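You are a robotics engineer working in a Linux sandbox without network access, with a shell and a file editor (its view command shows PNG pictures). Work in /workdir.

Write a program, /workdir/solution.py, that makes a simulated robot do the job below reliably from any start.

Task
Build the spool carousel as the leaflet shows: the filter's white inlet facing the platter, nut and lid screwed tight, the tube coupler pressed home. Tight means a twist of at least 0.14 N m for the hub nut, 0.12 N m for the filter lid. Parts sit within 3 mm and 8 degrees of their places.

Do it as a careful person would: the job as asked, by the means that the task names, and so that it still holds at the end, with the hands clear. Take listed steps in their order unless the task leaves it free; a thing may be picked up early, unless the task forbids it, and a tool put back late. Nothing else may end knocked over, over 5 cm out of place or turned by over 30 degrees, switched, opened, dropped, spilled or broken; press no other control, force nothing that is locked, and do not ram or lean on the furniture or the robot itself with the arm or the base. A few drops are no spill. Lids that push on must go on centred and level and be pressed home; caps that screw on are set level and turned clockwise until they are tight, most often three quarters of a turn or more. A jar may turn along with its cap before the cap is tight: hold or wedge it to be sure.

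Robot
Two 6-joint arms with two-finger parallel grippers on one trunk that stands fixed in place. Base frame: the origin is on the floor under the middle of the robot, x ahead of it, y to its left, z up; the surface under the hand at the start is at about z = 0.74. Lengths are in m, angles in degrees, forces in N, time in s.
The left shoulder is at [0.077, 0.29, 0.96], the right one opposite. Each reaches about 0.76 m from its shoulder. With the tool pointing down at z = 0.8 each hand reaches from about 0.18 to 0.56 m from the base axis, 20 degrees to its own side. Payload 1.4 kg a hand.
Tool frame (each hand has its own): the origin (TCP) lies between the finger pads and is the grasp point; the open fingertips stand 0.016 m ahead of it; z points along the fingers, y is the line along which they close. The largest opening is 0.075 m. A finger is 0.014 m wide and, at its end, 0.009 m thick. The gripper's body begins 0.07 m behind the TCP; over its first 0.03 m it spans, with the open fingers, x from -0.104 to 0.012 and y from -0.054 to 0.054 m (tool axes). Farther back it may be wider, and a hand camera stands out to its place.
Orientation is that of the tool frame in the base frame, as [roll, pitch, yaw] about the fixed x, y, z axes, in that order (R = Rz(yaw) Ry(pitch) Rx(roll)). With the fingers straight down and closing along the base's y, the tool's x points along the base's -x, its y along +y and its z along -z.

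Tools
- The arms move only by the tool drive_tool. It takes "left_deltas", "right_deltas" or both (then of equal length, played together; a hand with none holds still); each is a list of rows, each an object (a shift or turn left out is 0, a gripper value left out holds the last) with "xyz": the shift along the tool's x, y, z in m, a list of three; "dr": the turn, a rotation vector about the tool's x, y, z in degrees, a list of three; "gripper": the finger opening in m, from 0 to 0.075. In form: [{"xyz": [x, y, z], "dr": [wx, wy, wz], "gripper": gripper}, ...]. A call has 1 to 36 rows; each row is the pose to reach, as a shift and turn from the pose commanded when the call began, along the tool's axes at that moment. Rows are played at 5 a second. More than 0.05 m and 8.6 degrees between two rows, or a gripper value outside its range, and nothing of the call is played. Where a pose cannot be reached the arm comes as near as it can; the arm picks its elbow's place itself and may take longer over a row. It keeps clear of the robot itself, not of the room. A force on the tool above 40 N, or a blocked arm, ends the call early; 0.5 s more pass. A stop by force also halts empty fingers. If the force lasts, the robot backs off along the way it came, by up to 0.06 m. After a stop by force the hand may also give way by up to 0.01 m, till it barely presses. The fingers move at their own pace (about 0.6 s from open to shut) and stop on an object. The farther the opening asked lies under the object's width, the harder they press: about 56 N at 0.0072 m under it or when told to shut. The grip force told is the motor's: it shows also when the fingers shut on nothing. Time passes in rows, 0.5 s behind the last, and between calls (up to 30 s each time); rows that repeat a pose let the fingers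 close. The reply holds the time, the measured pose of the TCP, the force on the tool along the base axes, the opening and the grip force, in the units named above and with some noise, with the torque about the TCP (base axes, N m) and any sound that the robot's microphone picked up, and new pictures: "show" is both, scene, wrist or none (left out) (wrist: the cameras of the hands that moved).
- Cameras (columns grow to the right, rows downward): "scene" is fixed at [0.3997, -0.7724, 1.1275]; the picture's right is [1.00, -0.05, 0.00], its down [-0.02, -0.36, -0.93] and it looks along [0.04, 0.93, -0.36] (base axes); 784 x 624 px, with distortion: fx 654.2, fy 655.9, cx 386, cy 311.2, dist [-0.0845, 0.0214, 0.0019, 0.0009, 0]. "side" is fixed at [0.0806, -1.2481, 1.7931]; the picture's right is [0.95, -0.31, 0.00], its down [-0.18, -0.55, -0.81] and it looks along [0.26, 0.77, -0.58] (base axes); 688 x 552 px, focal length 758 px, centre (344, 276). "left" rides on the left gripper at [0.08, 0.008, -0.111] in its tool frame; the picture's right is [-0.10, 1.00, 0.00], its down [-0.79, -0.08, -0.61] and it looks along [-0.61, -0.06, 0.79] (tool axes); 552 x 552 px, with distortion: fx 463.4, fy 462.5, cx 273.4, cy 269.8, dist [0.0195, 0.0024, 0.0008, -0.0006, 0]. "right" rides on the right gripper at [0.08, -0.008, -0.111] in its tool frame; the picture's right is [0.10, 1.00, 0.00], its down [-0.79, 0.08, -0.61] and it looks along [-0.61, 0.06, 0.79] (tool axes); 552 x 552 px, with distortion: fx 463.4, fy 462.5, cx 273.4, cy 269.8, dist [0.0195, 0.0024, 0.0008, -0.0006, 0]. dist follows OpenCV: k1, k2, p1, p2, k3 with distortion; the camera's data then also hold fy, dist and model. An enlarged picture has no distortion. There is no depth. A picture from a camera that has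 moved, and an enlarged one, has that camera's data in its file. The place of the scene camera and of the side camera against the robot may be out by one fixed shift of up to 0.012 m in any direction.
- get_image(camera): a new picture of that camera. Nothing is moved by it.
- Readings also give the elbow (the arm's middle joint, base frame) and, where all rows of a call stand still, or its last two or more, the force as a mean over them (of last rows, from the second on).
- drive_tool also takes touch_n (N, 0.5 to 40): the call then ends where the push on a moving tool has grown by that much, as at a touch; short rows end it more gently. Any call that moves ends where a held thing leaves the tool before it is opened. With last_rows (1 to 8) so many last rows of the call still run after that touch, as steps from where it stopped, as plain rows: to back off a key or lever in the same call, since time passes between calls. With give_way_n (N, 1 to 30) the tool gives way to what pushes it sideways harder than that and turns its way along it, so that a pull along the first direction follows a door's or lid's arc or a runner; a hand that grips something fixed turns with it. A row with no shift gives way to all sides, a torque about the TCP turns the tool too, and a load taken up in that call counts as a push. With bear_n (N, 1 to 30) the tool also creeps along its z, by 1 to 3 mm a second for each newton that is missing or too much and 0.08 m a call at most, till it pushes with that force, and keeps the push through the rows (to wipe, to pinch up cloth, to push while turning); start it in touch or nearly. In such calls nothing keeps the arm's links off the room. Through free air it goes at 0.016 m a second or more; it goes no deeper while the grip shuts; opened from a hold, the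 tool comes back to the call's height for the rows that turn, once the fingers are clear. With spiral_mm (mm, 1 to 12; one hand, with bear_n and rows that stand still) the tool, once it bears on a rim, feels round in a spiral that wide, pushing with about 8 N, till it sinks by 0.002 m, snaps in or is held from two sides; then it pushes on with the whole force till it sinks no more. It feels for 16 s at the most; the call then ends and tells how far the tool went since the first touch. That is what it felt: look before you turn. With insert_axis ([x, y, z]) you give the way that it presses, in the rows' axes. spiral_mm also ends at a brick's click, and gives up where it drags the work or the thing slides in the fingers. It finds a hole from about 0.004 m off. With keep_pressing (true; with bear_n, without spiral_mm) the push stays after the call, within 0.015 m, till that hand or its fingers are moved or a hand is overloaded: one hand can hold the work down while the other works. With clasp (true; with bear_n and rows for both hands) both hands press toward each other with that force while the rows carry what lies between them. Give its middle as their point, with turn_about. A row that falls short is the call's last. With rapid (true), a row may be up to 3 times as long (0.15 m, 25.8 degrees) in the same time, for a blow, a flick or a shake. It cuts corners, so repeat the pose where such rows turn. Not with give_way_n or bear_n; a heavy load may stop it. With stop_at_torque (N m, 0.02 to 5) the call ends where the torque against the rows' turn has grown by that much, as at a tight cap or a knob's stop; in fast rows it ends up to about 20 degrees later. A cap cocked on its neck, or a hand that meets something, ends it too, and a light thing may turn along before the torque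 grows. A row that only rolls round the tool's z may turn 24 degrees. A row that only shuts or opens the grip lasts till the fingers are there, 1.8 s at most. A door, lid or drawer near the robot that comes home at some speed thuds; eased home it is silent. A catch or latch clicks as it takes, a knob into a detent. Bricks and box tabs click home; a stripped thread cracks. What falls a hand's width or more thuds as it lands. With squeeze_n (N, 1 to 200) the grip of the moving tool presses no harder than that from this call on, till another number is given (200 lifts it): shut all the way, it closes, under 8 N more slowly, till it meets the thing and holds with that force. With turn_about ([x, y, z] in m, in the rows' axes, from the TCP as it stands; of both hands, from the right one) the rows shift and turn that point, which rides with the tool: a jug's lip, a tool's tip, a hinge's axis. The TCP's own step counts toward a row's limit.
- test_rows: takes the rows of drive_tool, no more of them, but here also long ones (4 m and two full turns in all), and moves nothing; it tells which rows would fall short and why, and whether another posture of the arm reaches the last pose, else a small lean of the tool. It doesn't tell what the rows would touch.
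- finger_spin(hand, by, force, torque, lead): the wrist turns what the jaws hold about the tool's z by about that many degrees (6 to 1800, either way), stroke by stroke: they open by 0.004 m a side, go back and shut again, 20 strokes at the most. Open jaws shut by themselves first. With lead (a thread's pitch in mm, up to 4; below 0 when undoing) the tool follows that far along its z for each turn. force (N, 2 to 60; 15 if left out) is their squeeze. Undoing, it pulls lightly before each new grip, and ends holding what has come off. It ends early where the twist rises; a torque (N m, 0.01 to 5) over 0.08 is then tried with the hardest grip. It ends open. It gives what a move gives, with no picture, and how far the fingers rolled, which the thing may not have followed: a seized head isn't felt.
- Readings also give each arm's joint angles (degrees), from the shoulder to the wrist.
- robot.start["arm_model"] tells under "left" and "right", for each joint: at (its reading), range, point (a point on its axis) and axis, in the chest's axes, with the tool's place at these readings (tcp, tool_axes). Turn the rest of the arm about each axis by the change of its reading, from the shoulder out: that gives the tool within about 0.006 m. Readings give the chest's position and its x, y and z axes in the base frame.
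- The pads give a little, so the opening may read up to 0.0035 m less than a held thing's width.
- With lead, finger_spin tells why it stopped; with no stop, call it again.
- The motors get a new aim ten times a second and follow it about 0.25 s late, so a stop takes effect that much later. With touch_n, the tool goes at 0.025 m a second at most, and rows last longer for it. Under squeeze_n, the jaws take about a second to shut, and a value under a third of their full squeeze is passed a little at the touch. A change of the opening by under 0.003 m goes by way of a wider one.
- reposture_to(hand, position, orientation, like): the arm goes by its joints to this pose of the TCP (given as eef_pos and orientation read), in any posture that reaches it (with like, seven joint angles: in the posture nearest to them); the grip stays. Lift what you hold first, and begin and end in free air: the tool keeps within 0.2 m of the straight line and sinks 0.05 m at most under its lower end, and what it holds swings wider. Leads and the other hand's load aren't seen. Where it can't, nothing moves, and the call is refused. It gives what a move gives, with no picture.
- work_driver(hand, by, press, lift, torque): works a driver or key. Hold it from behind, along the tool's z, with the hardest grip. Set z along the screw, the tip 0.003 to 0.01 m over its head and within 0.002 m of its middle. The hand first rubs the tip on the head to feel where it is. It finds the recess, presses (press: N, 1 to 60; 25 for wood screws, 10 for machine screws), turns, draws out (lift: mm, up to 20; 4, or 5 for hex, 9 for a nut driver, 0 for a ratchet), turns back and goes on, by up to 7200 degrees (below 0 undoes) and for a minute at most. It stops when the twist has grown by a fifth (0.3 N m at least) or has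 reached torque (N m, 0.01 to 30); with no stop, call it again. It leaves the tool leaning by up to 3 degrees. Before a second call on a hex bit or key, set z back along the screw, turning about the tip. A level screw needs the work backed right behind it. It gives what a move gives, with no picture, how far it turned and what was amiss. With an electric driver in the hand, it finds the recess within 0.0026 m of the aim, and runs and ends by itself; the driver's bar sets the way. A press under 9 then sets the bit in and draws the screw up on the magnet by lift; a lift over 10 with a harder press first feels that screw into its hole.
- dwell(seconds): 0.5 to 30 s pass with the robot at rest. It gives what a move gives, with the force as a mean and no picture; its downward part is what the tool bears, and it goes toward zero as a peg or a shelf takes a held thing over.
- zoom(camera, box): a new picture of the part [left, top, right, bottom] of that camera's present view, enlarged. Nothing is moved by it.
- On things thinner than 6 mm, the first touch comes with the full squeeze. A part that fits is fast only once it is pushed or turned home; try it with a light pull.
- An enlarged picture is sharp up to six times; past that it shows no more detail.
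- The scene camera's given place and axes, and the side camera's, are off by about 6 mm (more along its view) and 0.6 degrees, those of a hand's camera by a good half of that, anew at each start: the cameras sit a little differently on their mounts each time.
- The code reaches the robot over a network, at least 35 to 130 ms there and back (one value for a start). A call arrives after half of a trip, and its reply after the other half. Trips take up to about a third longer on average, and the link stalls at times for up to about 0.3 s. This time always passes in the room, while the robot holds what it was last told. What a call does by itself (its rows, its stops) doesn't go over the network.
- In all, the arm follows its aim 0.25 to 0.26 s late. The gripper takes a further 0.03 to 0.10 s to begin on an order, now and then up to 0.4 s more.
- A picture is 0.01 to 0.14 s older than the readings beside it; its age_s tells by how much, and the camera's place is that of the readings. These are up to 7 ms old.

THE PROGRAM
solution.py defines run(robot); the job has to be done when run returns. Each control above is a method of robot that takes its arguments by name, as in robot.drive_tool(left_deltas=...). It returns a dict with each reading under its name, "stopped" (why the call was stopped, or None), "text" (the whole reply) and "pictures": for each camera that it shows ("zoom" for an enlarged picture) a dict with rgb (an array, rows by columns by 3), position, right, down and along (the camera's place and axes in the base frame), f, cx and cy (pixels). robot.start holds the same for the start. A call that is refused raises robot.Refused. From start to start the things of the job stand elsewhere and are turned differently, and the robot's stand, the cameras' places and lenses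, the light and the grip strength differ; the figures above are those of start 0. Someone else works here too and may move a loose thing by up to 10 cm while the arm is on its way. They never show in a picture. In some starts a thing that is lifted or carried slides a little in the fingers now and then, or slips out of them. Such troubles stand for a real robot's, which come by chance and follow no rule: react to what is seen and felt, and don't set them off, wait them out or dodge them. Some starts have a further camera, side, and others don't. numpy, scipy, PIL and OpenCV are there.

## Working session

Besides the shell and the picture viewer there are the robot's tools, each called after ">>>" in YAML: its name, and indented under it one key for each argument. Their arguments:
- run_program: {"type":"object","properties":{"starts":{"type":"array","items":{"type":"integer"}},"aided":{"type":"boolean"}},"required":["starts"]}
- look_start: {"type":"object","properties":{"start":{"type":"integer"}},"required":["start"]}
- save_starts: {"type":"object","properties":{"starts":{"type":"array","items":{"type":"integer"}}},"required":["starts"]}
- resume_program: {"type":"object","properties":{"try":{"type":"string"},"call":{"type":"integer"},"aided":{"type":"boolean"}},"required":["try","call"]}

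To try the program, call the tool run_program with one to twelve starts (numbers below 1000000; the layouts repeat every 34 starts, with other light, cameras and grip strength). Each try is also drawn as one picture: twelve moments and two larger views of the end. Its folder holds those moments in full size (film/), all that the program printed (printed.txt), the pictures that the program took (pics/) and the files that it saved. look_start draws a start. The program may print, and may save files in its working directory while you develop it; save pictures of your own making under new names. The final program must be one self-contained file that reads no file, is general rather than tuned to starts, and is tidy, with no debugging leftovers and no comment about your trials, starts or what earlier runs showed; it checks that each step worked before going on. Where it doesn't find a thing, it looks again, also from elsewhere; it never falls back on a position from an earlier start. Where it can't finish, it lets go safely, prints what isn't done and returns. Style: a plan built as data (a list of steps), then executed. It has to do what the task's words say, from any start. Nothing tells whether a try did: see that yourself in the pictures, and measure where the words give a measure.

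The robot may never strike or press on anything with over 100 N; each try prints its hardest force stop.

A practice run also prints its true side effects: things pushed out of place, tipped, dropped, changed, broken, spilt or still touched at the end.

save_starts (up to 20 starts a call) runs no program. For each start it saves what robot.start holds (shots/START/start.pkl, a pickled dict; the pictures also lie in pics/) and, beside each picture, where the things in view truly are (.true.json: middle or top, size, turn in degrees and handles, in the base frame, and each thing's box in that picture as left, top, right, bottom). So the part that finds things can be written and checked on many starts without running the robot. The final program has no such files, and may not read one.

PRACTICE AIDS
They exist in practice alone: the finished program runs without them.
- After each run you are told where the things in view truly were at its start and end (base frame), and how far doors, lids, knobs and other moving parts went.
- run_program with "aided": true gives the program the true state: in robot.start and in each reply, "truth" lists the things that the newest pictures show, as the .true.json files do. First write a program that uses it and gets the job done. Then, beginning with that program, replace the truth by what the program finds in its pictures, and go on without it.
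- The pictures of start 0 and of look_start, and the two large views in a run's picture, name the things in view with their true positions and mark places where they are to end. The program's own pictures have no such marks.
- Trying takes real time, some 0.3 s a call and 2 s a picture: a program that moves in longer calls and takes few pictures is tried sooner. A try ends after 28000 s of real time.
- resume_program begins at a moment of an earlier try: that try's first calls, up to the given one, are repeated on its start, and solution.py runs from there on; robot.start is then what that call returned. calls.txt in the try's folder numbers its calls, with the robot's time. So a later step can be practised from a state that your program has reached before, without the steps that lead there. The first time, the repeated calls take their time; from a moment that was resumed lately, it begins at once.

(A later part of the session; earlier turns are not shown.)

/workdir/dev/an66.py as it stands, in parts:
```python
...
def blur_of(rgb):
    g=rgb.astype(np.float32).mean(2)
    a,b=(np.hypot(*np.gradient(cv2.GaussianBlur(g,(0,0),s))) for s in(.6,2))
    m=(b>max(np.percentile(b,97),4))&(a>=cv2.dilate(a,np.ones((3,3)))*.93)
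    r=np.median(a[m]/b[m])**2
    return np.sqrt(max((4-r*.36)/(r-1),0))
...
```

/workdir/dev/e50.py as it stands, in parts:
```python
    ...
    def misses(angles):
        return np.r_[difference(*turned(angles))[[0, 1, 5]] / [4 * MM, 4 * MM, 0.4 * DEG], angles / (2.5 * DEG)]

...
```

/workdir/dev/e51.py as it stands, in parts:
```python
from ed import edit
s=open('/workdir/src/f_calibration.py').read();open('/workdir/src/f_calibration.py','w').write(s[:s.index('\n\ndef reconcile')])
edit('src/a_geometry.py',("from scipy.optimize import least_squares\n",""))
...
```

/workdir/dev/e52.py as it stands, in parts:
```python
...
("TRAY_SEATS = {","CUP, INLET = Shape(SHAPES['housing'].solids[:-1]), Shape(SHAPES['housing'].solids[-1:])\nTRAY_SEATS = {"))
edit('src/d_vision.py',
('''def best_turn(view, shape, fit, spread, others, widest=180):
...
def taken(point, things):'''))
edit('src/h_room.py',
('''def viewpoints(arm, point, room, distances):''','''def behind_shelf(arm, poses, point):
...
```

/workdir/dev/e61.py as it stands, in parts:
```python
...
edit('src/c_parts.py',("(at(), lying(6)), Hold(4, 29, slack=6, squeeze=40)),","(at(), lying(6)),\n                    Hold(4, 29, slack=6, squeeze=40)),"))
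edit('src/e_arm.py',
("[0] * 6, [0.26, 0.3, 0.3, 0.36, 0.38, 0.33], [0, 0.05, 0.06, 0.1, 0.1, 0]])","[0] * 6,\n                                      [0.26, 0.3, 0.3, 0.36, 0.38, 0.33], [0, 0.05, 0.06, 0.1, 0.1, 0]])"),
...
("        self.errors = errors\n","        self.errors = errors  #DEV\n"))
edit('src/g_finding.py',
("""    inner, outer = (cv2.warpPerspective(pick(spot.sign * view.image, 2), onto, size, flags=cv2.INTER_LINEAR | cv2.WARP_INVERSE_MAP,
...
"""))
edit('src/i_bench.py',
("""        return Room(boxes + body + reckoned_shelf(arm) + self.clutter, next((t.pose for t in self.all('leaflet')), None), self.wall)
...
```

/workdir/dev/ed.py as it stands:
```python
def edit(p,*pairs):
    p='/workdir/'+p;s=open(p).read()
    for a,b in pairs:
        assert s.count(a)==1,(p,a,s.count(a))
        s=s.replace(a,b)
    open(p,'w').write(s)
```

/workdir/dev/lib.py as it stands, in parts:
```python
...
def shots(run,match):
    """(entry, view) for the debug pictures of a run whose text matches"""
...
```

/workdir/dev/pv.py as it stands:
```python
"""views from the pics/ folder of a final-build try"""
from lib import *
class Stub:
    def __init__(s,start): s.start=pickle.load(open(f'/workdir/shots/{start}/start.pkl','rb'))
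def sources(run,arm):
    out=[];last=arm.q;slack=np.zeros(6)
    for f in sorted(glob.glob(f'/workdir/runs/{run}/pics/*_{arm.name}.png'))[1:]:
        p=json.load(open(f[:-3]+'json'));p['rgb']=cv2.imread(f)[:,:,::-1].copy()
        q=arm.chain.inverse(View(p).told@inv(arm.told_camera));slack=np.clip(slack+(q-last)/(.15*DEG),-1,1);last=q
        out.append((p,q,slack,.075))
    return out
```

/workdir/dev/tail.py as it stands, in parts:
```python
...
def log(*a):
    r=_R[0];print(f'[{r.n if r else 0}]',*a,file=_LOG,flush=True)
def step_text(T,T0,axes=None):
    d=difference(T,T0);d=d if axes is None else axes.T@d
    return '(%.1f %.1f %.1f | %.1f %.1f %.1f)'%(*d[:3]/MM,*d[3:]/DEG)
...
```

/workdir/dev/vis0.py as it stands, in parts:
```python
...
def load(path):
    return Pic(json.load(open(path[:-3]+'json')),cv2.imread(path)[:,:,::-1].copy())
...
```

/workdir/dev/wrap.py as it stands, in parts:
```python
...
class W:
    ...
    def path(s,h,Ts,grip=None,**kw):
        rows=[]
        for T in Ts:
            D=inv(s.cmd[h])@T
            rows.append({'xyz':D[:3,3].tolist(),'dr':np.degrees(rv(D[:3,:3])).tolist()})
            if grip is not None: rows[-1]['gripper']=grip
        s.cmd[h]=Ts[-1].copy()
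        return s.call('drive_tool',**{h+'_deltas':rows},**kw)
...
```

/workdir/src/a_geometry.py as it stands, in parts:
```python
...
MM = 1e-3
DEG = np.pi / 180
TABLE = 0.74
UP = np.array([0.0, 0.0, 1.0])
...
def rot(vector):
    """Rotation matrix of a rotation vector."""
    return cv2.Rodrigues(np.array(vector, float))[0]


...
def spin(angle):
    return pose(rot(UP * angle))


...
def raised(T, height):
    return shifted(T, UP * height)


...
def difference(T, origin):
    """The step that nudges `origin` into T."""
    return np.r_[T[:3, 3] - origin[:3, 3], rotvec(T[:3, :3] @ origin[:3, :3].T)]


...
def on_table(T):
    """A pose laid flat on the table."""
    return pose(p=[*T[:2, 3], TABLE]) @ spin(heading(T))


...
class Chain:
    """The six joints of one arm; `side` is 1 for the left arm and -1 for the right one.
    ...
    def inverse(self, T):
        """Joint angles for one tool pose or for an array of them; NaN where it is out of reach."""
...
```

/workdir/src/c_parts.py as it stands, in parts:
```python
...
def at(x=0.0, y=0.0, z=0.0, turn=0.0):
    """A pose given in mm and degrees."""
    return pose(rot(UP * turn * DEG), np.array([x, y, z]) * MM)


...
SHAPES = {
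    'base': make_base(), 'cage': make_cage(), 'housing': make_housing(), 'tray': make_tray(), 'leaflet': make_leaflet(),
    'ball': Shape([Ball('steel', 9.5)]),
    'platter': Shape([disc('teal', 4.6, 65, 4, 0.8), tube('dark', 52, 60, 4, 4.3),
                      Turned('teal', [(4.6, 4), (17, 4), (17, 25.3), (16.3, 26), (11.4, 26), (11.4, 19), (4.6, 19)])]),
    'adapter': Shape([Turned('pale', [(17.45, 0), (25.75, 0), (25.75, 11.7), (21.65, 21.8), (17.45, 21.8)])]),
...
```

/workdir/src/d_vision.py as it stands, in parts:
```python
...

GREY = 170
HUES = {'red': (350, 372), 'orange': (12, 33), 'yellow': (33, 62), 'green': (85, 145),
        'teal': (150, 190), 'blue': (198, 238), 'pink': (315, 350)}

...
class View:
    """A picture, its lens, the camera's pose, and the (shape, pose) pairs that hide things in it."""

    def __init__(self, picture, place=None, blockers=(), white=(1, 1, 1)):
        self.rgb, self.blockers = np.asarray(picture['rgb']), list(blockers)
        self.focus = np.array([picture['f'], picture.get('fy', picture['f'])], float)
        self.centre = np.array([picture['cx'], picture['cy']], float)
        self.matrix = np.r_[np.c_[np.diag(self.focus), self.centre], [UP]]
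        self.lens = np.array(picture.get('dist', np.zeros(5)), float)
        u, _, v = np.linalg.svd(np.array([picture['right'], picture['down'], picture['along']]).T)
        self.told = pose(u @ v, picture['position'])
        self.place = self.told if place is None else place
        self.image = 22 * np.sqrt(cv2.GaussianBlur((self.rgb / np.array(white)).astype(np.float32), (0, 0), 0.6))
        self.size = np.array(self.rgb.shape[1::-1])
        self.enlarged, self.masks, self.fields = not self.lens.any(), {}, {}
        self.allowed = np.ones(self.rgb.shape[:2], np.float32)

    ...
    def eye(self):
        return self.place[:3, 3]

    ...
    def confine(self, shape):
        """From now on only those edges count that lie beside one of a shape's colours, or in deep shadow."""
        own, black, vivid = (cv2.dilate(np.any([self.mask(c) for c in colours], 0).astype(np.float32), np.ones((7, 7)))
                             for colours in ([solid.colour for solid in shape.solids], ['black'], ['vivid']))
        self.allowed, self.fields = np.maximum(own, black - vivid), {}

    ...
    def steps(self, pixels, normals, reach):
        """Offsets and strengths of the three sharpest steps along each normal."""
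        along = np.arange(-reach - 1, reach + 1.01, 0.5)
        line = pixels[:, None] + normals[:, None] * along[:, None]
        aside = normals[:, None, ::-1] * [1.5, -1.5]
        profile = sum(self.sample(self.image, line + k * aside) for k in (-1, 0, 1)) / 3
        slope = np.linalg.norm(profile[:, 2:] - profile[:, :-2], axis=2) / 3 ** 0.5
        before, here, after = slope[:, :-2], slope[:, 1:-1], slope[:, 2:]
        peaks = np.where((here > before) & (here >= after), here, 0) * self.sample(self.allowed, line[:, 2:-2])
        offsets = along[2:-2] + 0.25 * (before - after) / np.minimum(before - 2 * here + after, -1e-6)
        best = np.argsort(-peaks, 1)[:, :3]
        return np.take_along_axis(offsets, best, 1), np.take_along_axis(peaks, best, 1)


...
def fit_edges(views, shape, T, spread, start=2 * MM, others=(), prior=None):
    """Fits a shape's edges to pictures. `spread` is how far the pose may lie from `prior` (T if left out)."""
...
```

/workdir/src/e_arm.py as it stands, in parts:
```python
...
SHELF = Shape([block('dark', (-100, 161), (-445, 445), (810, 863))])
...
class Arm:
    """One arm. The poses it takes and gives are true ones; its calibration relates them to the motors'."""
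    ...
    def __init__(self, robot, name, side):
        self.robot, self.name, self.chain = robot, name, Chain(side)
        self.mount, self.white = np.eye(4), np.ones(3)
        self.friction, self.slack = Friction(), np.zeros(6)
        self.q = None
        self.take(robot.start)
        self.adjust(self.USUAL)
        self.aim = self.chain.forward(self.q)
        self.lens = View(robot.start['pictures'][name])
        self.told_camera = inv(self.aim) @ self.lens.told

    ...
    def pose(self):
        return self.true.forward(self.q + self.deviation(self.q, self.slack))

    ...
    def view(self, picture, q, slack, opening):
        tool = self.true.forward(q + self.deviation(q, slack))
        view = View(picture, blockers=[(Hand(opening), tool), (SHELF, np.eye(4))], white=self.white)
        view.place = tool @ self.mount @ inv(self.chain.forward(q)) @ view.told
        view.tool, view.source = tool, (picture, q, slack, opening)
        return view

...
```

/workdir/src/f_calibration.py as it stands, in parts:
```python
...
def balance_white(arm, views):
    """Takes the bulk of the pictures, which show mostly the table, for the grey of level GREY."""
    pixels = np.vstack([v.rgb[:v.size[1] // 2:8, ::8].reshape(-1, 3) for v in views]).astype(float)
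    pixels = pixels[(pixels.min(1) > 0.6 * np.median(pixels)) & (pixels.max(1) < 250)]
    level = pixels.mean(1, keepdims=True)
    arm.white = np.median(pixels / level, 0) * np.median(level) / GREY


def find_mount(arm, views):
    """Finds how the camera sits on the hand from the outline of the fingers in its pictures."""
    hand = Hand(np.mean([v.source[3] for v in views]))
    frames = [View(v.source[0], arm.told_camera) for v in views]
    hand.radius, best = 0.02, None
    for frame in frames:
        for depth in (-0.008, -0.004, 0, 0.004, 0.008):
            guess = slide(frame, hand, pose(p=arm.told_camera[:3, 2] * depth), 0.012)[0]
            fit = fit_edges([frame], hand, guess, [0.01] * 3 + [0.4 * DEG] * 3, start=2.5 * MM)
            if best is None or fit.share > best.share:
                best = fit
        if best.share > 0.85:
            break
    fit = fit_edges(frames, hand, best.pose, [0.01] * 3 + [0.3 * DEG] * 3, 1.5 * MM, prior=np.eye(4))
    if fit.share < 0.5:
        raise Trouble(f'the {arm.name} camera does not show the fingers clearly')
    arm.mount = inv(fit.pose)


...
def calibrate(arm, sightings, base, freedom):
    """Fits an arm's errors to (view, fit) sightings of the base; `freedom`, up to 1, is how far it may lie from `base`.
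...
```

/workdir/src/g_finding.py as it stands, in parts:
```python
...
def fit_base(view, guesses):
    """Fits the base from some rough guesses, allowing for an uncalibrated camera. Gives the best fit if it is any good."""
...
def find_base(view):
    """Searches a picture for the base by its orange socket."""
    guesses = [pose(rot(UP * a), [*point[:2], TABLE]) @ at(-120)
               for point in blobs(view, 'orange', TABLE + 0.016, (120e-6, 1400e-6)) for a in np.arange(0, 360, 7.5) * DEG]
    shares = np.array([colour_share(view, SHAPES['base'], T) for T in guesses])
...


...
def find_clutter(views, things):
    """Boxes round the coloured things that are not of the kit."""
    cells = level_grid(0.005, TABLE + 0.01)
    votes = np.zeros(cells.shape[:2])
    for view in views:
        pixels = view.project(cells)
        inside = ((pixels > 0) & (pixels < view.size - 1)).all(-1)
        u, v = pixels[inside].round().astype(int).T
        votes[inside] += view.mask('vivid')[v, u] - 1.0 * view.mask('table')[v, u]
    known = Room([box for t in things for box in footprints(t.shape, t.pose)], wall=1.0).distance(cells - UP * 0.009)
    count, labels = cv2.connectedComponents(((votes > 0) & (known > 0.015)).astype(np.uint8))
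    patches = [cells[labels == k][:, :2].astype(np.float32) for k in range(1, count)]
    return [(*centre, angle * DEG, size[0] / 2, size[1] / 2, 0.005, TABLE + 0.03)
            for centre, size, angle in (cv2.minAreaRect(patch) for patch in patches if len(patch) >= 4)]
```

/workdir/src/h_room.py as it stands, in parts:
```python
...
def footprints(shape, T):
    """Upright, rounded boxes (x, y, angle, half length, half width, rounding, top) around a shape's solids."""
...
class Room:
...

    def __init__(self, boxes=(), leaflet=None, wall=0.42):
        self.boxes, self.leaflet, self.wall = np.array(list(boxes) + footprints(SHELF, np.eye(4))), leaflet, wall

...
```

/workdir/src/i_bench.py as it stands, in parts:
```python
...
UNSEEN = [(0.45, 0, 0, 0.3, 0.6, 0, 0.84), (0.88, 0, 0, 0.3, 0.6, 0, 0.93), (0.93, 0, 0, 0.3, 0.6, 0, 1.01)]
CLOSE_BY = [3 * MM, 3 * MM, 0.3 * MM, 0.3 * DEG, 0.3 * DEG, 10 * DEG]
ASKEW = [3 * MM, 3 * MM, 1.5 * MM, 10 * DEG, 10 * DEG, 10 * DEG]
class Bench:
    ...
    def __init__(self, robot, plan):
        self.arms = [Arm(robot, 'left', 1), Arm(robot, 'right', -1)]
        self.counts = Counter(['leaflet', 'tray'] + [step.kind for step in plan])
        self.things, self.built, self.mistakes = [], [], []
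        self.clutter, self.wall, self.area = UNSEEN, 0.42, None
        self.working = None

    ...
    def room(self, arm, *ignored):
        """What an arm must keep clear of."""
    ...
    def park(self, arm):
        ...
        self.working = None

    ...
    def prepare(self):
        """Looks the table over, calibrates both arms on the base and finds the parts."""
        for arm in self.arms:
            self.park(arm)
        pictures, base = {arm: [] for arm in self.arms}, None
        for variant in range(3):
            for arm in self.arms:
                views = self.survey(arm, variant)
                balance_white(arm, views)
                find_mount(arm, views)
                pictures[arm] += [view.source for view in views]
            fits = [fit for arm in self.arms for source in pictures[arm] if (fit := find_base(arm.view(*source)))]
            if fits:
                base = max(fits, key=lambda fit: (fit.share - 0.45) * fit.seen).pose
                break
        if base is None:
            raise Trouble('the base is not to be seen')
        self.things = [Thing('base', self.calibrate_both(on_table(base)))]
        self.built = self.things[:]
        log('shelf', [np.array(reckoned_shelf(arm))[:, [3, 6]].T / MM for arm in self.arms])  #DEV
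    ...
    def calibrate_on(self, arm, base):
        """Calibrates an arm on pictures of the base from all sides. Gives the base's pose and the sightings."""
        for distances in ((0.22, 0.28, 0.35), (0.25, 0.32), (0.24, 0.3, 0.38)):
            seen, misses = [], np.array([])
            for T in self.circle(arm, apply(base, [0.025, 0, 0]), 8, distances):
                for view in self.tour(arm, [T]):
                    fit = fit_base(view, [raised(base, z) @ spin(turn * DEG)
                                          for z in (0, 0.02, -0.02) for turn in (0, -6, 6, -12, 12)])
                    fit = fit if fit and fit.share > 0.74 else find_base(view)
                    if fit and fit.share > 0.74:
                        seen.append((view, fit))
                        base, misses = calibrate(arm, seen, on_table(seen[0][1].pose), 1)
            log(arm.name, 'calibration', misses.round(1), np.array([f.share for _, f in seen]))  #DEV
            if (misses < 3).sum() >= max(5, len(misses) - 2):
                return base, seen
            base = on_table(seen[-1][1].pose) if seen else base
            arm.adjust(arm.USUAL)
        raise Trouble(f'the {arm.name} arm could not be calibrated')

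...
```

```bash
cd /workdir; grep -n "white" src/*.py dev/tail.py | cut -c1-170; cat > dev/e62.py <<'E'
from ed import edit
edit('src/d_vision.py',
('''    """A picture, its lens, the camera's pose, and the (shape, pose) pairs that hide things in it."""

    def __init__(self, picture, place=None, blockers=(), white=(1, 1, 1)):
''','''    """A picture, its lens, the camera's pose, and the (shape, pose) pairs that hide things in it.

    The camera's colour cast, `white`, is taken out of it, and so is its `blur` as far as that exceeds CRISP pixels.
    """

    def __init__(self, picture, place=None, blockers=(), white=(1, 1, 1), blur=0.0):
'''),
('''        self.image = 22 * np.sqrt(cv2.GaussianBlur((self.rgb / np.array(white)).astype(np.float32), (0, 0), 0.6))
''','''        light = (self.rgb / np.array(white)).astype(np.float32)
        light += float(max(blur ** 2 - CRISP ** 2, 0)) * (light - cv2.GaussianBlur(light, (0, 0), 1))
        self.image = 22 * np.sqrt(np.maximum(cv2.GaussianBlur(light, (0, 0), 0.6), 0))
'''),
("GREY = 170\n","GREY = 170\nCRISP = 0.7\n"))
edit('src/e_arm.py',
("self.mount, self.white = np.eye(4), np.ones(3)","self.mount, self.white, self.blur = np.eye(4), np.ones(3), 0.0"),
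("(SHELF, np.eye(4))], white=self.white)","(SHELF, np.eye(4))], white=self.white, blur=self.blur)"))
edit('src/f_calibration.py',
('''def find_mount(arm, views):''','''def find_blur(arm, views):
    """Finds how blurred the camera is, from how much flatter the strongest edges get when they are blurred further."""
    little, much, ratios = 0.6, 2.0, []
    for view in views:
        grey = view.rgb.mean(2, np.float32)
        steep, flat = (np.hypot(*np.gradient(cv2.GaussianBlur(grey, (0, 0), sigma))) for sigma in (little, much))
        crest = (flat > np.percentile(flat, 97)) & (steep > 0.93 * cv2.dilate(steep, np.ones((3, 3))))
        ratios.append(steep[crest] / flat[crest])
    ratio = np.median(np.concatenate(ratios)) ** 2
    arm.blur = np.sqrt(np.clip((much ** 2 - ratio * little ** 2) / (ratio - 1), 0, 2.5))


def find_mount(arm, views):'''),
("View(v.source[0], arm.told_camera) for v in views]","View(v.source[0], arm.told_camera, blur=arm.blur) for v in views]"))
edit('src/i_bench.py',("                balance_white(arm, views)\n","                balance_white(arm, views)\n                find_blur(arm, views)\n                log(arm.name, 'blur', arm.blur)  #DEV\n"))
E
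PYTHONPATH=dev python3 dev/e62.py; cd dev; cat > an69.py <<'E'
from pv import *
import lib
run,h=sys.argv[1:3];s=int(run.split('start')[1]);R=Stub(s if os.path.exists(f'/workdir/shots/{s}') else s%34)
t=json.load(open(f'/workdir/shots/{s%34}/pics/000_scene.true.json'))['things'][0];B=pose(rot(UP*t['yaw']*DEG),[*t['centre'][:2],TABLE])@at(-34)
for crisp in(9,.85,.7,.5,.0):
    lib.CRISP=crisp
    a=Arm(R,h,1 if h=='left' else -1);S=sources(run,a);V=[a.view(*x) for x in S[:8]];balance_white(a,V);find_blur(a,V);find_mount(a,V)
    seen=[];base=B
    for k,x in enumerate(S[8:16]):
        view=a.view(*x)
        fit=fit_base(view,[raised(base,z)@spin(turn*DEG) for z in(0,.02) for turn in(0,-6,6)])
        if fit: seen.append((view,fit));base,misses=calibrate(a,seen,on_table(seen[0][1].pose),1)
    print(run,h,'blur %.2f'%a.blur,crisp,step_text(a.mount,np.eye(4)),np.array([f.share for _,f in seen]),misses.mean().round(2),step_text(base,B),flush=True)
E
export OMP_NUM_THREADS=1; (python3 an69.py 036_start35 left > ../tmp/a.txt 2>&1;python3 an69.py 036_start35 right >> ../tmp/a.txt 2>&1) & python3 an69.py 036_start62 left; python3 an69.py 036_start64 right; wait; cat ../tmp/a.txt
```

```text
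src/d_vision.py:24:    def __init__(self, picture, place=None, blockers=(), white=(1, 1, 1)):
src/d_vision.py:33:        self.image = 22 * np.sqrt(cv2.GaussianBlur((self.rgb / np.array(white)).astype(np.float32), (0, 0), 0.6))
src/e_arm.py:81:        self.mount, self.white = np.eye(4), np.ones(3)
src/e_arm.py:139:        view = View(picture, blockers=[(Hand(opening), tool), (SHELF, np.eye(4))], white=self.white)
src/f_calibration.py:7:def balance_white(arm, views):
src/f_calibration.py:12:    arm.white = np.median(pixels / level, 0) * np.median(level) / GREY
src/i_bench.py:114:                balance_white(arm, views)
dev/tail.py:16:    pickle.dump(dict(text=text,n=_R[0].n,place=view.place,tool=view.tool,opening=view.source[3],white=np.median(view.rgb[::9,::9]/(view.balanced[::9,::9]+1
036_start62 left blur 1.16 9 (-10.1 -3.0 5.3 | 0.3 -0.1 -0.4) [0.69 0.59 0.84 0.6  0.6  0.81 0.71 0.85] 0.95 (-1.0 -3.5 0.0 | -0.0 0.0 -0.8)
036_start62 left blur 1.16 0.85 (-10.1 -3.0 5.3 | 0.3 -0.1 -0.4) [0.68 0.59 0.84 0.61 0.62 0.82 0.72 0.85] 0.96 (-1.4 -4.0 0.0 | -0.0 0.0 -0.9)
036_start62 left blur 1.16 0.7 (-10.1 -3.0 5.3 | 0.3 -0.1 -0.4) [0.67 0.59 0.83 0.62 0.62 0.82 0.73 0.86] 0.96 (-1.4 -4.1 0.0 | -0.0 0.0 -0.9)
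036_start62 left blur 1.16 0.5 (-10.1 -3.0 5.3 | 0.3 -0.1 -0.4) [0.67 0.59 0.82 0.62 0.66 0.82 0.73 0.86] 0.91 (0.9 -1.2 0.0 | -0.0 0.0 -0.3)
036_start62 left blur 1.16 0.0 (-10.1 -3.0 5.3 | 0.3 -0.1 -0.4) [0.66 0.6  0.82 0.62 0.65 0.81 0.75 0.85] 0.9 (-0.7 -2.9 0.0 | -0.0 0.0 -0.7)
036_start64 right blur 1.14 9 (0.4 3.1 -1.9 | -0.6 0.3 -0.1) [0.83 0.76 0.69 0.7  0.75 0.7  0.76 0.72] 0.87 (13.9 0.6 -0.0 | 0.0 0.0 0.2)
036_start64 right blur 1.14 0.85 (0.4 3.1 -1.9 | -0.6 0.3 -0.1) [0.84 0.78 0.68 0.7  0.75 0.71 0.78 0.75] 0.75 (13.5 1.1 -0.0 | 0.0 0.0 0.3)
036_start64 right blur 1.14 0.7 (0.4 3.1 -1.9 | -0.6 0.3 -0.1) [0.83 0.78 0.68 0.71 0.75 0.7  0.79 0.76] 0.73 (13.5 1.3 -0.0 | 0.0 0.0 0.3)
036_start64 right blur 1.14 0.5 (0.4 3.1 -1.9 | -0.6 0.3 -0.1) [0.82 0.76 0.69 0.71 0.76 0.69 0.78 0.77] 0.73 (14.7 1.3 -0.0 | 0.0 0.0 0.2)
036_start64 right blur 1.14 0.0 (0.4 3.1 -1.9 | -0.6 0.3 -0.1) [0.82 0.76 0.7  0.71 0.76 0.72 0.78 0.78] 0.7 (14.2 1.6 -0.0 | 0.0 0.0 0.2)
036_start35 left blur 1.18 9 (0.3 1.7 -0.5 | -0.4 -0.1 0.5) [0.63 0.61 0.65 0.79 0.6  0.61 0.83 0.72] 1.23 (-3.8 2.3 0.0 | -0.0 0.0 0.1)
036_start35 left blur 1.18 0.85 (0.3 1.6 -0.5 | -0.4 -0.2 0.5) [0.63 0.63 0.65 0.79 0.6  0.61 0.84 0.73] 1.27 (-4.0 1.8 0.0 | -0.0 0.0 -0.1)
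036_start35 left blur 1.18 0.7 (0.3 1.7 -0.5 | -0.4 -0.1 0.5) [0.64 0.64 0.65 0.8  0.6  0.61 0.83 0.72] 1.26 (-4.0 1.9 0.0 | -0.0 0.0 -0.1)
036_start35 left blur 1.18 0.5 (0.3 1.7 -0.5 | -0.4 -0.1 0.5) [0.65 0.64 0.65 0.79 0.61 0.61 0.83 0.72] 1.25 (-4.1 1.9 0.0 | -0.0 0.0 -0.1)
036_start35 left blur 1.18 0.0 (0.3 1.7 -0.5 | -0.4 -0.1 0.5) [0.65 0.65 0.65 0.79 0.6  0.61 0.82 0.72] 1.25 (-4.2 1.9 0.0 | -0.0 0.0 -0.1)
036_start35 right blur 0.96 9 (-1.7 -0.1 -1.3 | -0.0 -0.0 -0.1) [0.91 0.89 0.89 0.88 0.84 0.86 0.92 0.86] 0.7 (2.3 -6.8 0.0 | -0.0 0.0 -0.6)
036_start35 right blur 0.96 0.85 (-1.7 -0.1 -1.3 | -0.0 0.0 -0.1) [0.91 0.89 0.89 0.89 0.85 0.87 0.92 0.88] 0.7 (2.3 -6.8 0.0 | -0.0 0.0 -0.6)
036_start35 right blur 0.96 0.7 (-1.7 -0.1 -1.3 | -0.0 -0.0 -0.1) [0.92 0.89 0.89 0.89 0.86 0.88 0.93 0.89] 0.69 (2.4 -6.8 0.0 | -0.0 0.0 -0.6)
036_start35 right blur 0.96 0.5 (-1.7 -0.1 -1.3 | -0.0 -0.0 -0.1) [0.92 0.89 0.89 0.89 0.86 0.89 0.93 0.89] 0.69 (2.4 -6.8 0.0 | -0.0 0.0 -0.6)
036_start35 right blur 0.96 0.0 (-1.7 -0.1 -1.3 | -0.0 -0.0 -0.1) [0.93 0.9  0.9  0.9  0.86 0.9  0.93 0.9 ] 0.68 (2.4 -6.8 0.0 | -0.0 0.0 -0.6)
```

```bash
cd /workdir; cat > dev/e63.py <<'E'
from ed import edit
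edit('src/d_vision.py',
('''    The camera's colour cast, `white`, is taken out of it, and so is its `blur` as far as that exceeds CRISP pixels.
''','''    `white` is the camera's colour cast and `blur` its blur in pixels.
'''),
('''        light = (self.rgb / np.array(white)).astype(np.float32)
        light += float(max(blur ** 2 - CRISP ** 2, 0)) * (light - cv2.GaussianBlur(light, (0, 0), 1))
        self.image = 22 * np.sqrt(np.maximum(cv2.GaussianBlur(light, (0, 0), 0.6), 0))
''','''        self.image = 22 * np.sqrt(cv2.GaussianBlur((self.rgb / np.array(white)).astype(np.float32), (0, 0), 0.6))
'''),
("self.rgb, self.blockers = np.asarray(picture['rgb']), list(blockers)","self.rgb, self.blockers, self.blur = np.asarray(picture['rgb']), list(blockers), blur"),
('''        """Offsets and strengths of the three sharpest steps along each normal."""''',
 '''        """Offsets and strengths of the three sharpest steps along each normal.

        Blur lets the bright side of a step spread into the dark one; the offsets allow for that.
        """'''),
('''        slope = np.linalg.norm(profile[:, 2:] - profile[:, :-2], axis=2) / 3 ** 0.5
''','''        rise = profile[:, 2:] - profile[:, :-2]
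        slope = np.linalg.norm(rise, axis=2) / 3 ** 0.5
        growth = (rise ** 3 / (profile[:, 1:-1] + 20)).mean(2) / (slope ** 2 + 1e-6)
'''),
('''        best = np.argsort(-peaks, 1)[:, :3]
''','''        offsets += np.clip(GAIN * max(self.blur ** 2 - CRISP ** 2, 0) * growth[:, 1:-1], -self.blur, self.blur)
        best = np.argsort(-peaks, 1)[:, :3]
'''),("CRISP = 0.7\n","CRISP = 0.7\nGAIN = 3.4\n"))
E
PYTHONPATH=dev python3 dev/e63.py; cd dev; sed -i 's/^for crisp in.*/for crisp in((9,0),(.75,3.4),(.5,3.4),(0,2.5),(0,3.4),(0,4.2)):/; s/    lib.CRISP=crisp/    lib.CRISP,lib.GAIN=crisp/' an69.py
export OMP_NUM_THREADS=1; (python3 an69.py 036_start35 left > ../tmp/a.txt 2>&1;python3 an69.py 036_start35 right >> ../tmp/a.txt 2>&1; python3 an69.py 036_start34 left >> ../tmp/a.txt 2>&1) & python3 an69.py 036_start62 left; python3 an69.py 036_start64 right; python3 an69.py 036_start62 right; wait; cat ../tmp/a.txt
```

```text
036_start62 left blur 1.16 (9, 0) (-10.1 -3.0 5.3 | 0.3 -0.1 -0.4) [0.69 0.59 0.84 0.6  0.6  0.81 0.71 0.85] 0.95 (-1.0 -3.5 0.0 | -0.0 0.0 -0.8)
036_start62 left blur 1.16 (0.75, 3.4) (-10.1 -3.0 4.8 | 0.3 -0.3 -0.4) [0.88 0.82 0.9  0.82 0.82 0.86 0.89 0.88] 0.71 (-1.1 -2.7 0.0 | 0.0 0.0 -0.7)
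036_start62 left blur 1.16 (0.5, 3.4) (-10.1 -3.0 4.6 | 0.3 -0.4 -0.4) [0.86 0.78 0.9  0.82 0.82 0.84 0.89 0.89] 0.71 (-2.0 -3.3 0.0 | 0.0 0.0 -0.8)
036_start62 left blur 1.16 (0, 2.5) (-10.1 -3.0 4.6 | 0.3 -0.4 -0.4) [0.87 0.79 0.9  0.82 0.82 0.85 0.9  0.89] 0.71 (-1.8 -3.2 0.0 | 0.0 0.0 -0.8)
036_start62 left blur 1.16 (0, 3.4) (-10.1 -3.0 4.4 | 0.3 -0.4 -0.4) [0.83 0.78 0.89 0.8  0.81 0.82 0.88 0.86] 0.74 (-2.7 -3.7 0.0 | 0.0 0.0 -0.9)
036_start62 left blur 1.16 (0, 4.2) (-10.2 -3.0 4.2 | 0.3 -0.5 -0.4) [0.81 0.77 0.89 0.82 0.8  0.81 0.89 0.85] 0.81 (-3.0 -4.3 0.0 | 0.0 0.0 -1.0)
036_start64 right blur 1.14 (9, 0) (0.4 3.1 -1.9 | -0.6 0.3 -0.1) [0.83 0.76 0.69 0.7  0.75 0.7  0.76 0.72] 0.87 (13.9 0.6 -0.0 | 0.0 0.0 0.2)
036_start64 right blur 1.14 (0.75, 3.4) (0.4 3.1 -2.6 | -0.6 0.1 -0.1) [0.9  0.89 0.85 0.9  0.91 0.84 0.89 0.86] 0.43 (13.3 1.3 -0.0 | 0.0 0.0 0.3)
036_start64 right blur 1.14 (0.5, 3.4) (0.4 3.1 -2.8 | -0.6 -0.0 -0.1) [0.89 0.87 0.84 0.9  0.9  0.84 0.89 0.86] 0.4 (13.1 1.6 -0.0 | 0.0 0.0 0.3)
036_start64 right blur 1.14 (0, 2.5) (0.4 3.1 -2.8 | -0.6 0.0 -0.1) [0.89 0.87 0.85 0.91 0.9  0.84 0.89 0.86] 0.4 (13.1 1.6 -0.0 | 0.0 0.0 0.3)
036_start64 right blur 1.14 (0, 3.4) (0.3 3.1 -3.1 | -0.5 -0.1 -0.1) [0.88 0.87 0.83 0.89 0.89 0.83 0.89 0.87] 0.43 (13.0 1.8 -0.0 | 0.0 0.0 0.3)
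036_start64 right blur 1.14 (0, 4.2) (0.4 3.1 -3.4 | -0.5 -0.2 -0.0) [0.88 0.86 0.81 0.85 0.89 0.84 0.87 0.85] 0.52 (12.8 1.7 -0.0 | 0.0 -0.0 0.3)
036_start62 right blur 0.76 (9, 0) (6.6 0.6 -6.3 | 0.0 0.1 0.0) [0.93 0.91 0.93 0.9  0.93 0.93 0.91 0.93] 0.67 (-9.6 3.2 0.0 | -0.0 0.0 -0.2)
036_start62 right blur 0.76 (0.75, 3.4) (6.6 0.6 -6.3 | 0.0 0.1 0.0) [0.93 0.91 0.93 0.9  0.93 0.93 0.91 0.93] 0.66 (-9.6 3.2 0.0 | -0.0 0.0 -0.2)
036_start62 right blur 0.76 (0.5, 3.4) (6.6 0.6 -6.7 | 0.0 -0.0 -0.0) [0.92 0.92 0.92 0.89 0.93 0.93 0.9  0.92] 0.66 (-9.4 3.2 0.0 | -0.0 0.0 -0.2)
036_start62 right blur 0.76 (0, 2.5) (6.6 0.6 -6.8 | 0.0 -0.1 0.0) [0.92 0.91 0.92 0.89 0.93 0.93 0.89 0.91] 0.67 (-9.4 3.2 0.0 | -0.0 0.0 -0.2)
036_start62 right blur 0.76 (0, 3.4) (6.6 0.6 -7.0 | 0.0 -0.1 -0.0) [0.91 0.91 0.91 0.88 0.91 0.92 0.89 0.92] 0.71 (-9.3 3.3 0.0 | -0.0 0.0 -0.2)
036_start62 right blur 0.76 (0, 4.2) (6.6 0.5 -7.1 | 0.0 -0.2 -0.0) [0.9  0.91 0.91 0.87 0.91 0.92 0.88 0.91] 0.75 (-9.6 3.7 0.0 | -0.0 0.0 -0.2)
036_start35 left blur 1.18 (9, 0) (0.3 1.7 -0.5 | -0.4 -0.1 0.5) [0.63 0.61 0.65 0.79 0.6  0.61 0.83 0.72] 1.23 (-3.8 2.3 0.0 | -0.0 0.0 0.1)
036_start35 left blur 1.18 (0.75, 3.4) (0.3 1.6 -1.1 | -0.4 -0.4 0.4) [0.85 0.79 0.79 0.88 0.83 0.83 0.86 0.89] 0.89 (-4.6 2.9 0.0 | -0.0 0.0 0.3)
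036_start35 left blur 1.18 (0.5, 3.4) (0.3 1.6 -1.3 | -0.4 -0.4 0.5) [0.84 0.77 0.77 0.86 0.82 0.83 0.84 0.89] 0.84 (-5.1 2.9 -0.0 | -0.0 0.0 0.3)
036_start35 left blur 1.18 (0, 2.5) (0.3 1.6 -1.3 | -0.4 -0.4 0.5) [0.85 0.78 0.78 0.87 0.83 0.83 0.85 0.89] 0.86 (-4.9 2.8 0.0 | -0.0 0.0 0.3)
036_start35 left blur 1.18 (0, 3.4) (0.3 1.7 -1.5 | -0.4 -0.5 0.5) [0.81 0.77 0.77 0.83 0.8  0.83 0.84 0.89] 0.82 (-5.4 2.8 -0.0 | -0.0 0.0 0.4)
036_start35 left blur 1.18 (0, 4.2) (0.3 1.6 -1.8 | -0.4 -0.6 0.4) [0.78 0.72 0.77 0.82 0.8  0.82 0.84 0.88] 0.92 (-5.6 1.9 0.0 | -0.0 0.0 0.4)
036_start35 right blur 0.96 (9, 0) (-1.7 -0.1 -1.3 | -0.0 -0.0 -0.1) [0.91 0.89 0.89 0.88 0.84 0.86 0.92 0.86] 0.7 (2.3 -6.8 0.0 | -0.0 0.0 -0.6)
036_start35 right blur 0.96 (0.75, 3.4) (-1.8 -0.1 -1.7 | -0.0 -0.1 -0.1) [0.91 0.91 0.9  0.87 0.91 0.92 0.94 0.9 ] 0.64 (2.0 -6.9 0.0 | -0.0 0.0 -0.5)
036_start35 right blur 0.96 (0.5, 3.4) (-1.8 -0.1 -2.0 | -0.0 -0.2 -0.1) [0.9  0.9  0.89 0.84 0.9  0.92 0.94 0.9 ] 0.64 (2.3 -6.8 0.0 | -0.0 0.0 -0.5)
036_start35 right blur 0.96 (0, 2.5) (-1.8 -0.1 -2.0 | -0.0 -0.2 -0.1) [0.9  0.91 0.89 0.84 0.9  0.92 0.94 0.9 ] 0.64 (2.2 -6.8 0.0 | -0.0 0.0 -0.5)
036_start35 right blur 0.96 (0, 3.4) (-1.8 -0.1 -2.2 | 0.0 -0.3 -0.0) [0.89 0.9  0.88 0.83 0.9  0.91 0.93 0.9 ] 0.63 (2.2 -6.7 0.0 | -0.0 0.0 -0.5)
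036_start35 right blur 0.96 (0, 4.2) (-1.8 -0.1 -2.5 | 0.0 -0.4 -0.0) [0.88 0.9  0.87 0.83 0.88 0.91 0.94 0.9 ] 0.67 (1.7 -6.6 0.0 | -0.0 0.0 -0.4)
036_start34 left blur 0.64 (9, 0) (1.1 4.0 1.0 | -0.3 -0.3 -0.1) [0.89 0.9  0.89 0.91 0.86 0.93 0.89 0.93] 0.77 (2.7 1.4 -0.0 | -0.0 0.0 0.4)
036_start34 left blur 0.64 (0.75, 3.4) (1.1 4.0 1.0 | -0.3 -0.3 -0.1) [0.89 0.9  0.89 0.91 0.86 0.93 0.89 0.93] 0.77 (2.7 1.4 -0.0 | -0.0 0.0 0.4)
036_start34 left blur 0.64 (0.5, 3.4) (1.1 4.0 0.8 | -0.3 -0.4 -0.1) [0.89 0.91 0.89 0.89 0.86 0.94 0.88 0.94] 0.75 (2.3 1.3 -0.0 | -0.0 0.0 0.4)
036_start34 left blur 0.64 (0, 2.5) (1.1 4.0 0.7 | -0.3 -0.4 -0.1) [0.89 0.91 0.88 0.88 0.86 0.94 0.87 0.94] 0.75 (2.0 1.2 -0.0 | -0.0 0.0 0.4)
036_start34 left blur 0.64 (0, 3.4) (1.1 4.0 0.5 | -0.3 -0.5 -0.1) [0.89 0.9  0.86 0.87 0.85 0.94 0.88 0.93] 0.77 (1.9 1.1 -0.0 | -0.0 0.0 0.4)
036_start34 left blur 0.64 (0, 4.2) (1.1 4.0 0.4 | -0.3 -0.5 -0.1) [0.89 0.9  0.86 0.87 0.85 0.93 0.86 0.93] 0.81 (1.9 0.9 -0.0 | -0.0 0.0 0.4)
```

```bash
cd /workdir; cat > dev/e64.py <<'E'
from ed import edit
edit('src/d_vision.py',
("CRISP = 0.7\nGAIN = 3.4\n","CRISP = 0.75\n"),
("np.clip(GAIN * max(","np.clip(3.4 * max("),
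("Blur lets the bright side of a step spread into the dark one; the offsets allow for that.","Blur beyond CRISP pixels lets the bright side of a step spread into the dark one; the offsets allow for that."))
edit('src/i_bench.py',
("""        for arm in self.arms:
            self.park(arm)
        pictures, base = {arm: [] for arm in self.arms}, None
""","""        for arm in self.arms:
            self.park(arm)
        self.wall, pictures, base = NEAREST_WALL, {arm: [] for arm in self.arms}, None
"""),
("UNSEEN, 0.42, None","UNSEEN, np.inf, None"),
("CLOSE_BY = [","NEAREST_WALL = 0.42\nCLOSE_BY = ["),
("""        for distances in ((0.22, 0.28, 0.35), (0.25, 0.32), (0.24, 0.3, 0.38)):
""","""        for least, distances in ((0.74, (0.22, 0.28, 0.35)), (0.66, (0.25, 0.32)), (0.58, (0.24, 0.3, 0.38))):
"""),
("fit = fit if fit and fit.share > 0.74 else find_base(view)\n                    if fit and fit.share > 0.74:","fit = fit if fit and fit.share > least else find_base(view)\n                    if fit and fit.share > least:"))
edit('src/h_room.py',("def __init__(self, boxes=(), leaflet=None, wall=0.42):","def __init__(self, boxes=(), leaflet=None, wall=np.inf):"))
edit('src/g_finding.py',("footprints(t.shape, t.pose)], wall=1.0)","footprints(t.shape, t.pose)])"))
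E
PYTHONPATH=dev python3 dev/e64.py; grep -n "Room(" src/*.py | cut -c1-140; cd dev; cat > an70.py <<'E'
from lib import *
import collections
run,blur=sys.argv[1],float(sys.argv[2]);side=int(sys.argv[3]);D=collections.defaultdict(list)
for e,v in shots(run,'.'):
    if side and np.sign(Chain(side).room(Chain(side).inverse(e['tool'])))<0: continue
    from an66 import blur_of
    if blur_of(v.rgb)<.95: continue
    sh=SHAPES.get(e['kind']);r=[]
    if sh is None: continue
    if not e['text'].startswith(('held','base')): v.confine(sh)
    for b in(0,blur):
        v.blur=b;r.append(fit_edges([v],sh,e['T'],CLOSE_BY,1.5*MM,e['others']))
    D[e['text'].split()[0]+(' '+e['kind'] if e['text'].startswith('held') else '')].append((r[0].share,r[1].share,np.linalg.norm(difference(r[0].pose,r[1].pose)[:3])/MM))
for k,v in D.items(): print(run,k,len(v),np.mean(v,0),np.max(v,0)[2].round(2))
E
export OMP_NUM_THREADS=1; python3 an70.py 035_start54 1.06 0 > ../tmp/a.txt 2>&1 & python3 an70.py 035_start168 1.1 0; wait; cat ../tmp/a.txt
```

```text
src/g_finding.py:299:    known = Room([box for t in things for box in footprints(t.shape, t.pose)]).distance(cells - UP * 0.009)
src/i_bench.py:52:        return Room(boxes + body + reckoned_shelf(arm) + self.clutter, leaflet, self.wall)
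src/k_handling.py:234:        gaps = Room(boxes + self.clutter, self.all('leaflet')[0].pose, self.wall).distance(points) - part.shape.radius
035_start168 ball 7 [0.78 0.8  0.18] 0.24
035_start168 held ball 4 [0.67 0.68 0.1 ] 0.15
035_start168 base 21 [0.69 0.75 0.2 ] 0.36
035_start168 cage 6 [0.68 0.76 0.08] 0.1
035_start168 nut 3 [0.87 0.88 0.12] 0.15
035_start168 held nut 2 [0.88 0.95 0.05] 0.06
035_start168 housing 15 [0.55 0.57 0.13] 0.26
035_start168 held housing 2 [0.72 0.76 0.08] 0.09
035_start168 felt 3 [0.93 0.97 0.13] 0.17
035_start168 held felt 2 [0.99 0.99 0.17] 0.2
035_start168 lid 3 [0.92 0.91 0.24] 0.34
035_start168 held lid 2 [0.86 0.88 0.28] 0.31
035_start168 coupler 11 [0.88 0.89 0.21] 0.38
035_start54 cage 23 [0.64 0.7  0.08] 0.23
035_start54 held cage 2 [0.65 0.69 0.14] 0.14
035_start54 base 63 [0.78 0.84 0.23] 0.71
035_start54 ball 20 [0.58 0.57 0.11] 0.35
035_start54 held ball 13 [0.79 0.81 0.11] 0.26
035_start54 adapter 4 [0.68 0.68 0.13] 0.33
035_start54 held adapter 2 [0.93 0.9  0.22] 0.25
035_start54 held bearing 8 [0.93 0.92 0.05] 0.14
035_start54 bearing 1 [0.9  0.96 0.1 ] 0.1
035_start54 washer 3 [0.92 0.92 0.14] 0.16
035_start54 held washer 2 [0.99 0.98 0.29] 0.33
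035_start54 nut 2 [0.91 0.93 0.07] 0.07
035_start54 held post 2 [0.85 0.91 0.31] 0.42
035_start54 post 1 [0.79 0.78 0.56] 0.56
035_start54 felt 4 [0.77 0.78 0.08] 0.09
035_start54 lid 1 [0.91 0.93 0.21] 0.21
035_start54 coupler 2 [0.9  0.9  0.04] 0.05
```

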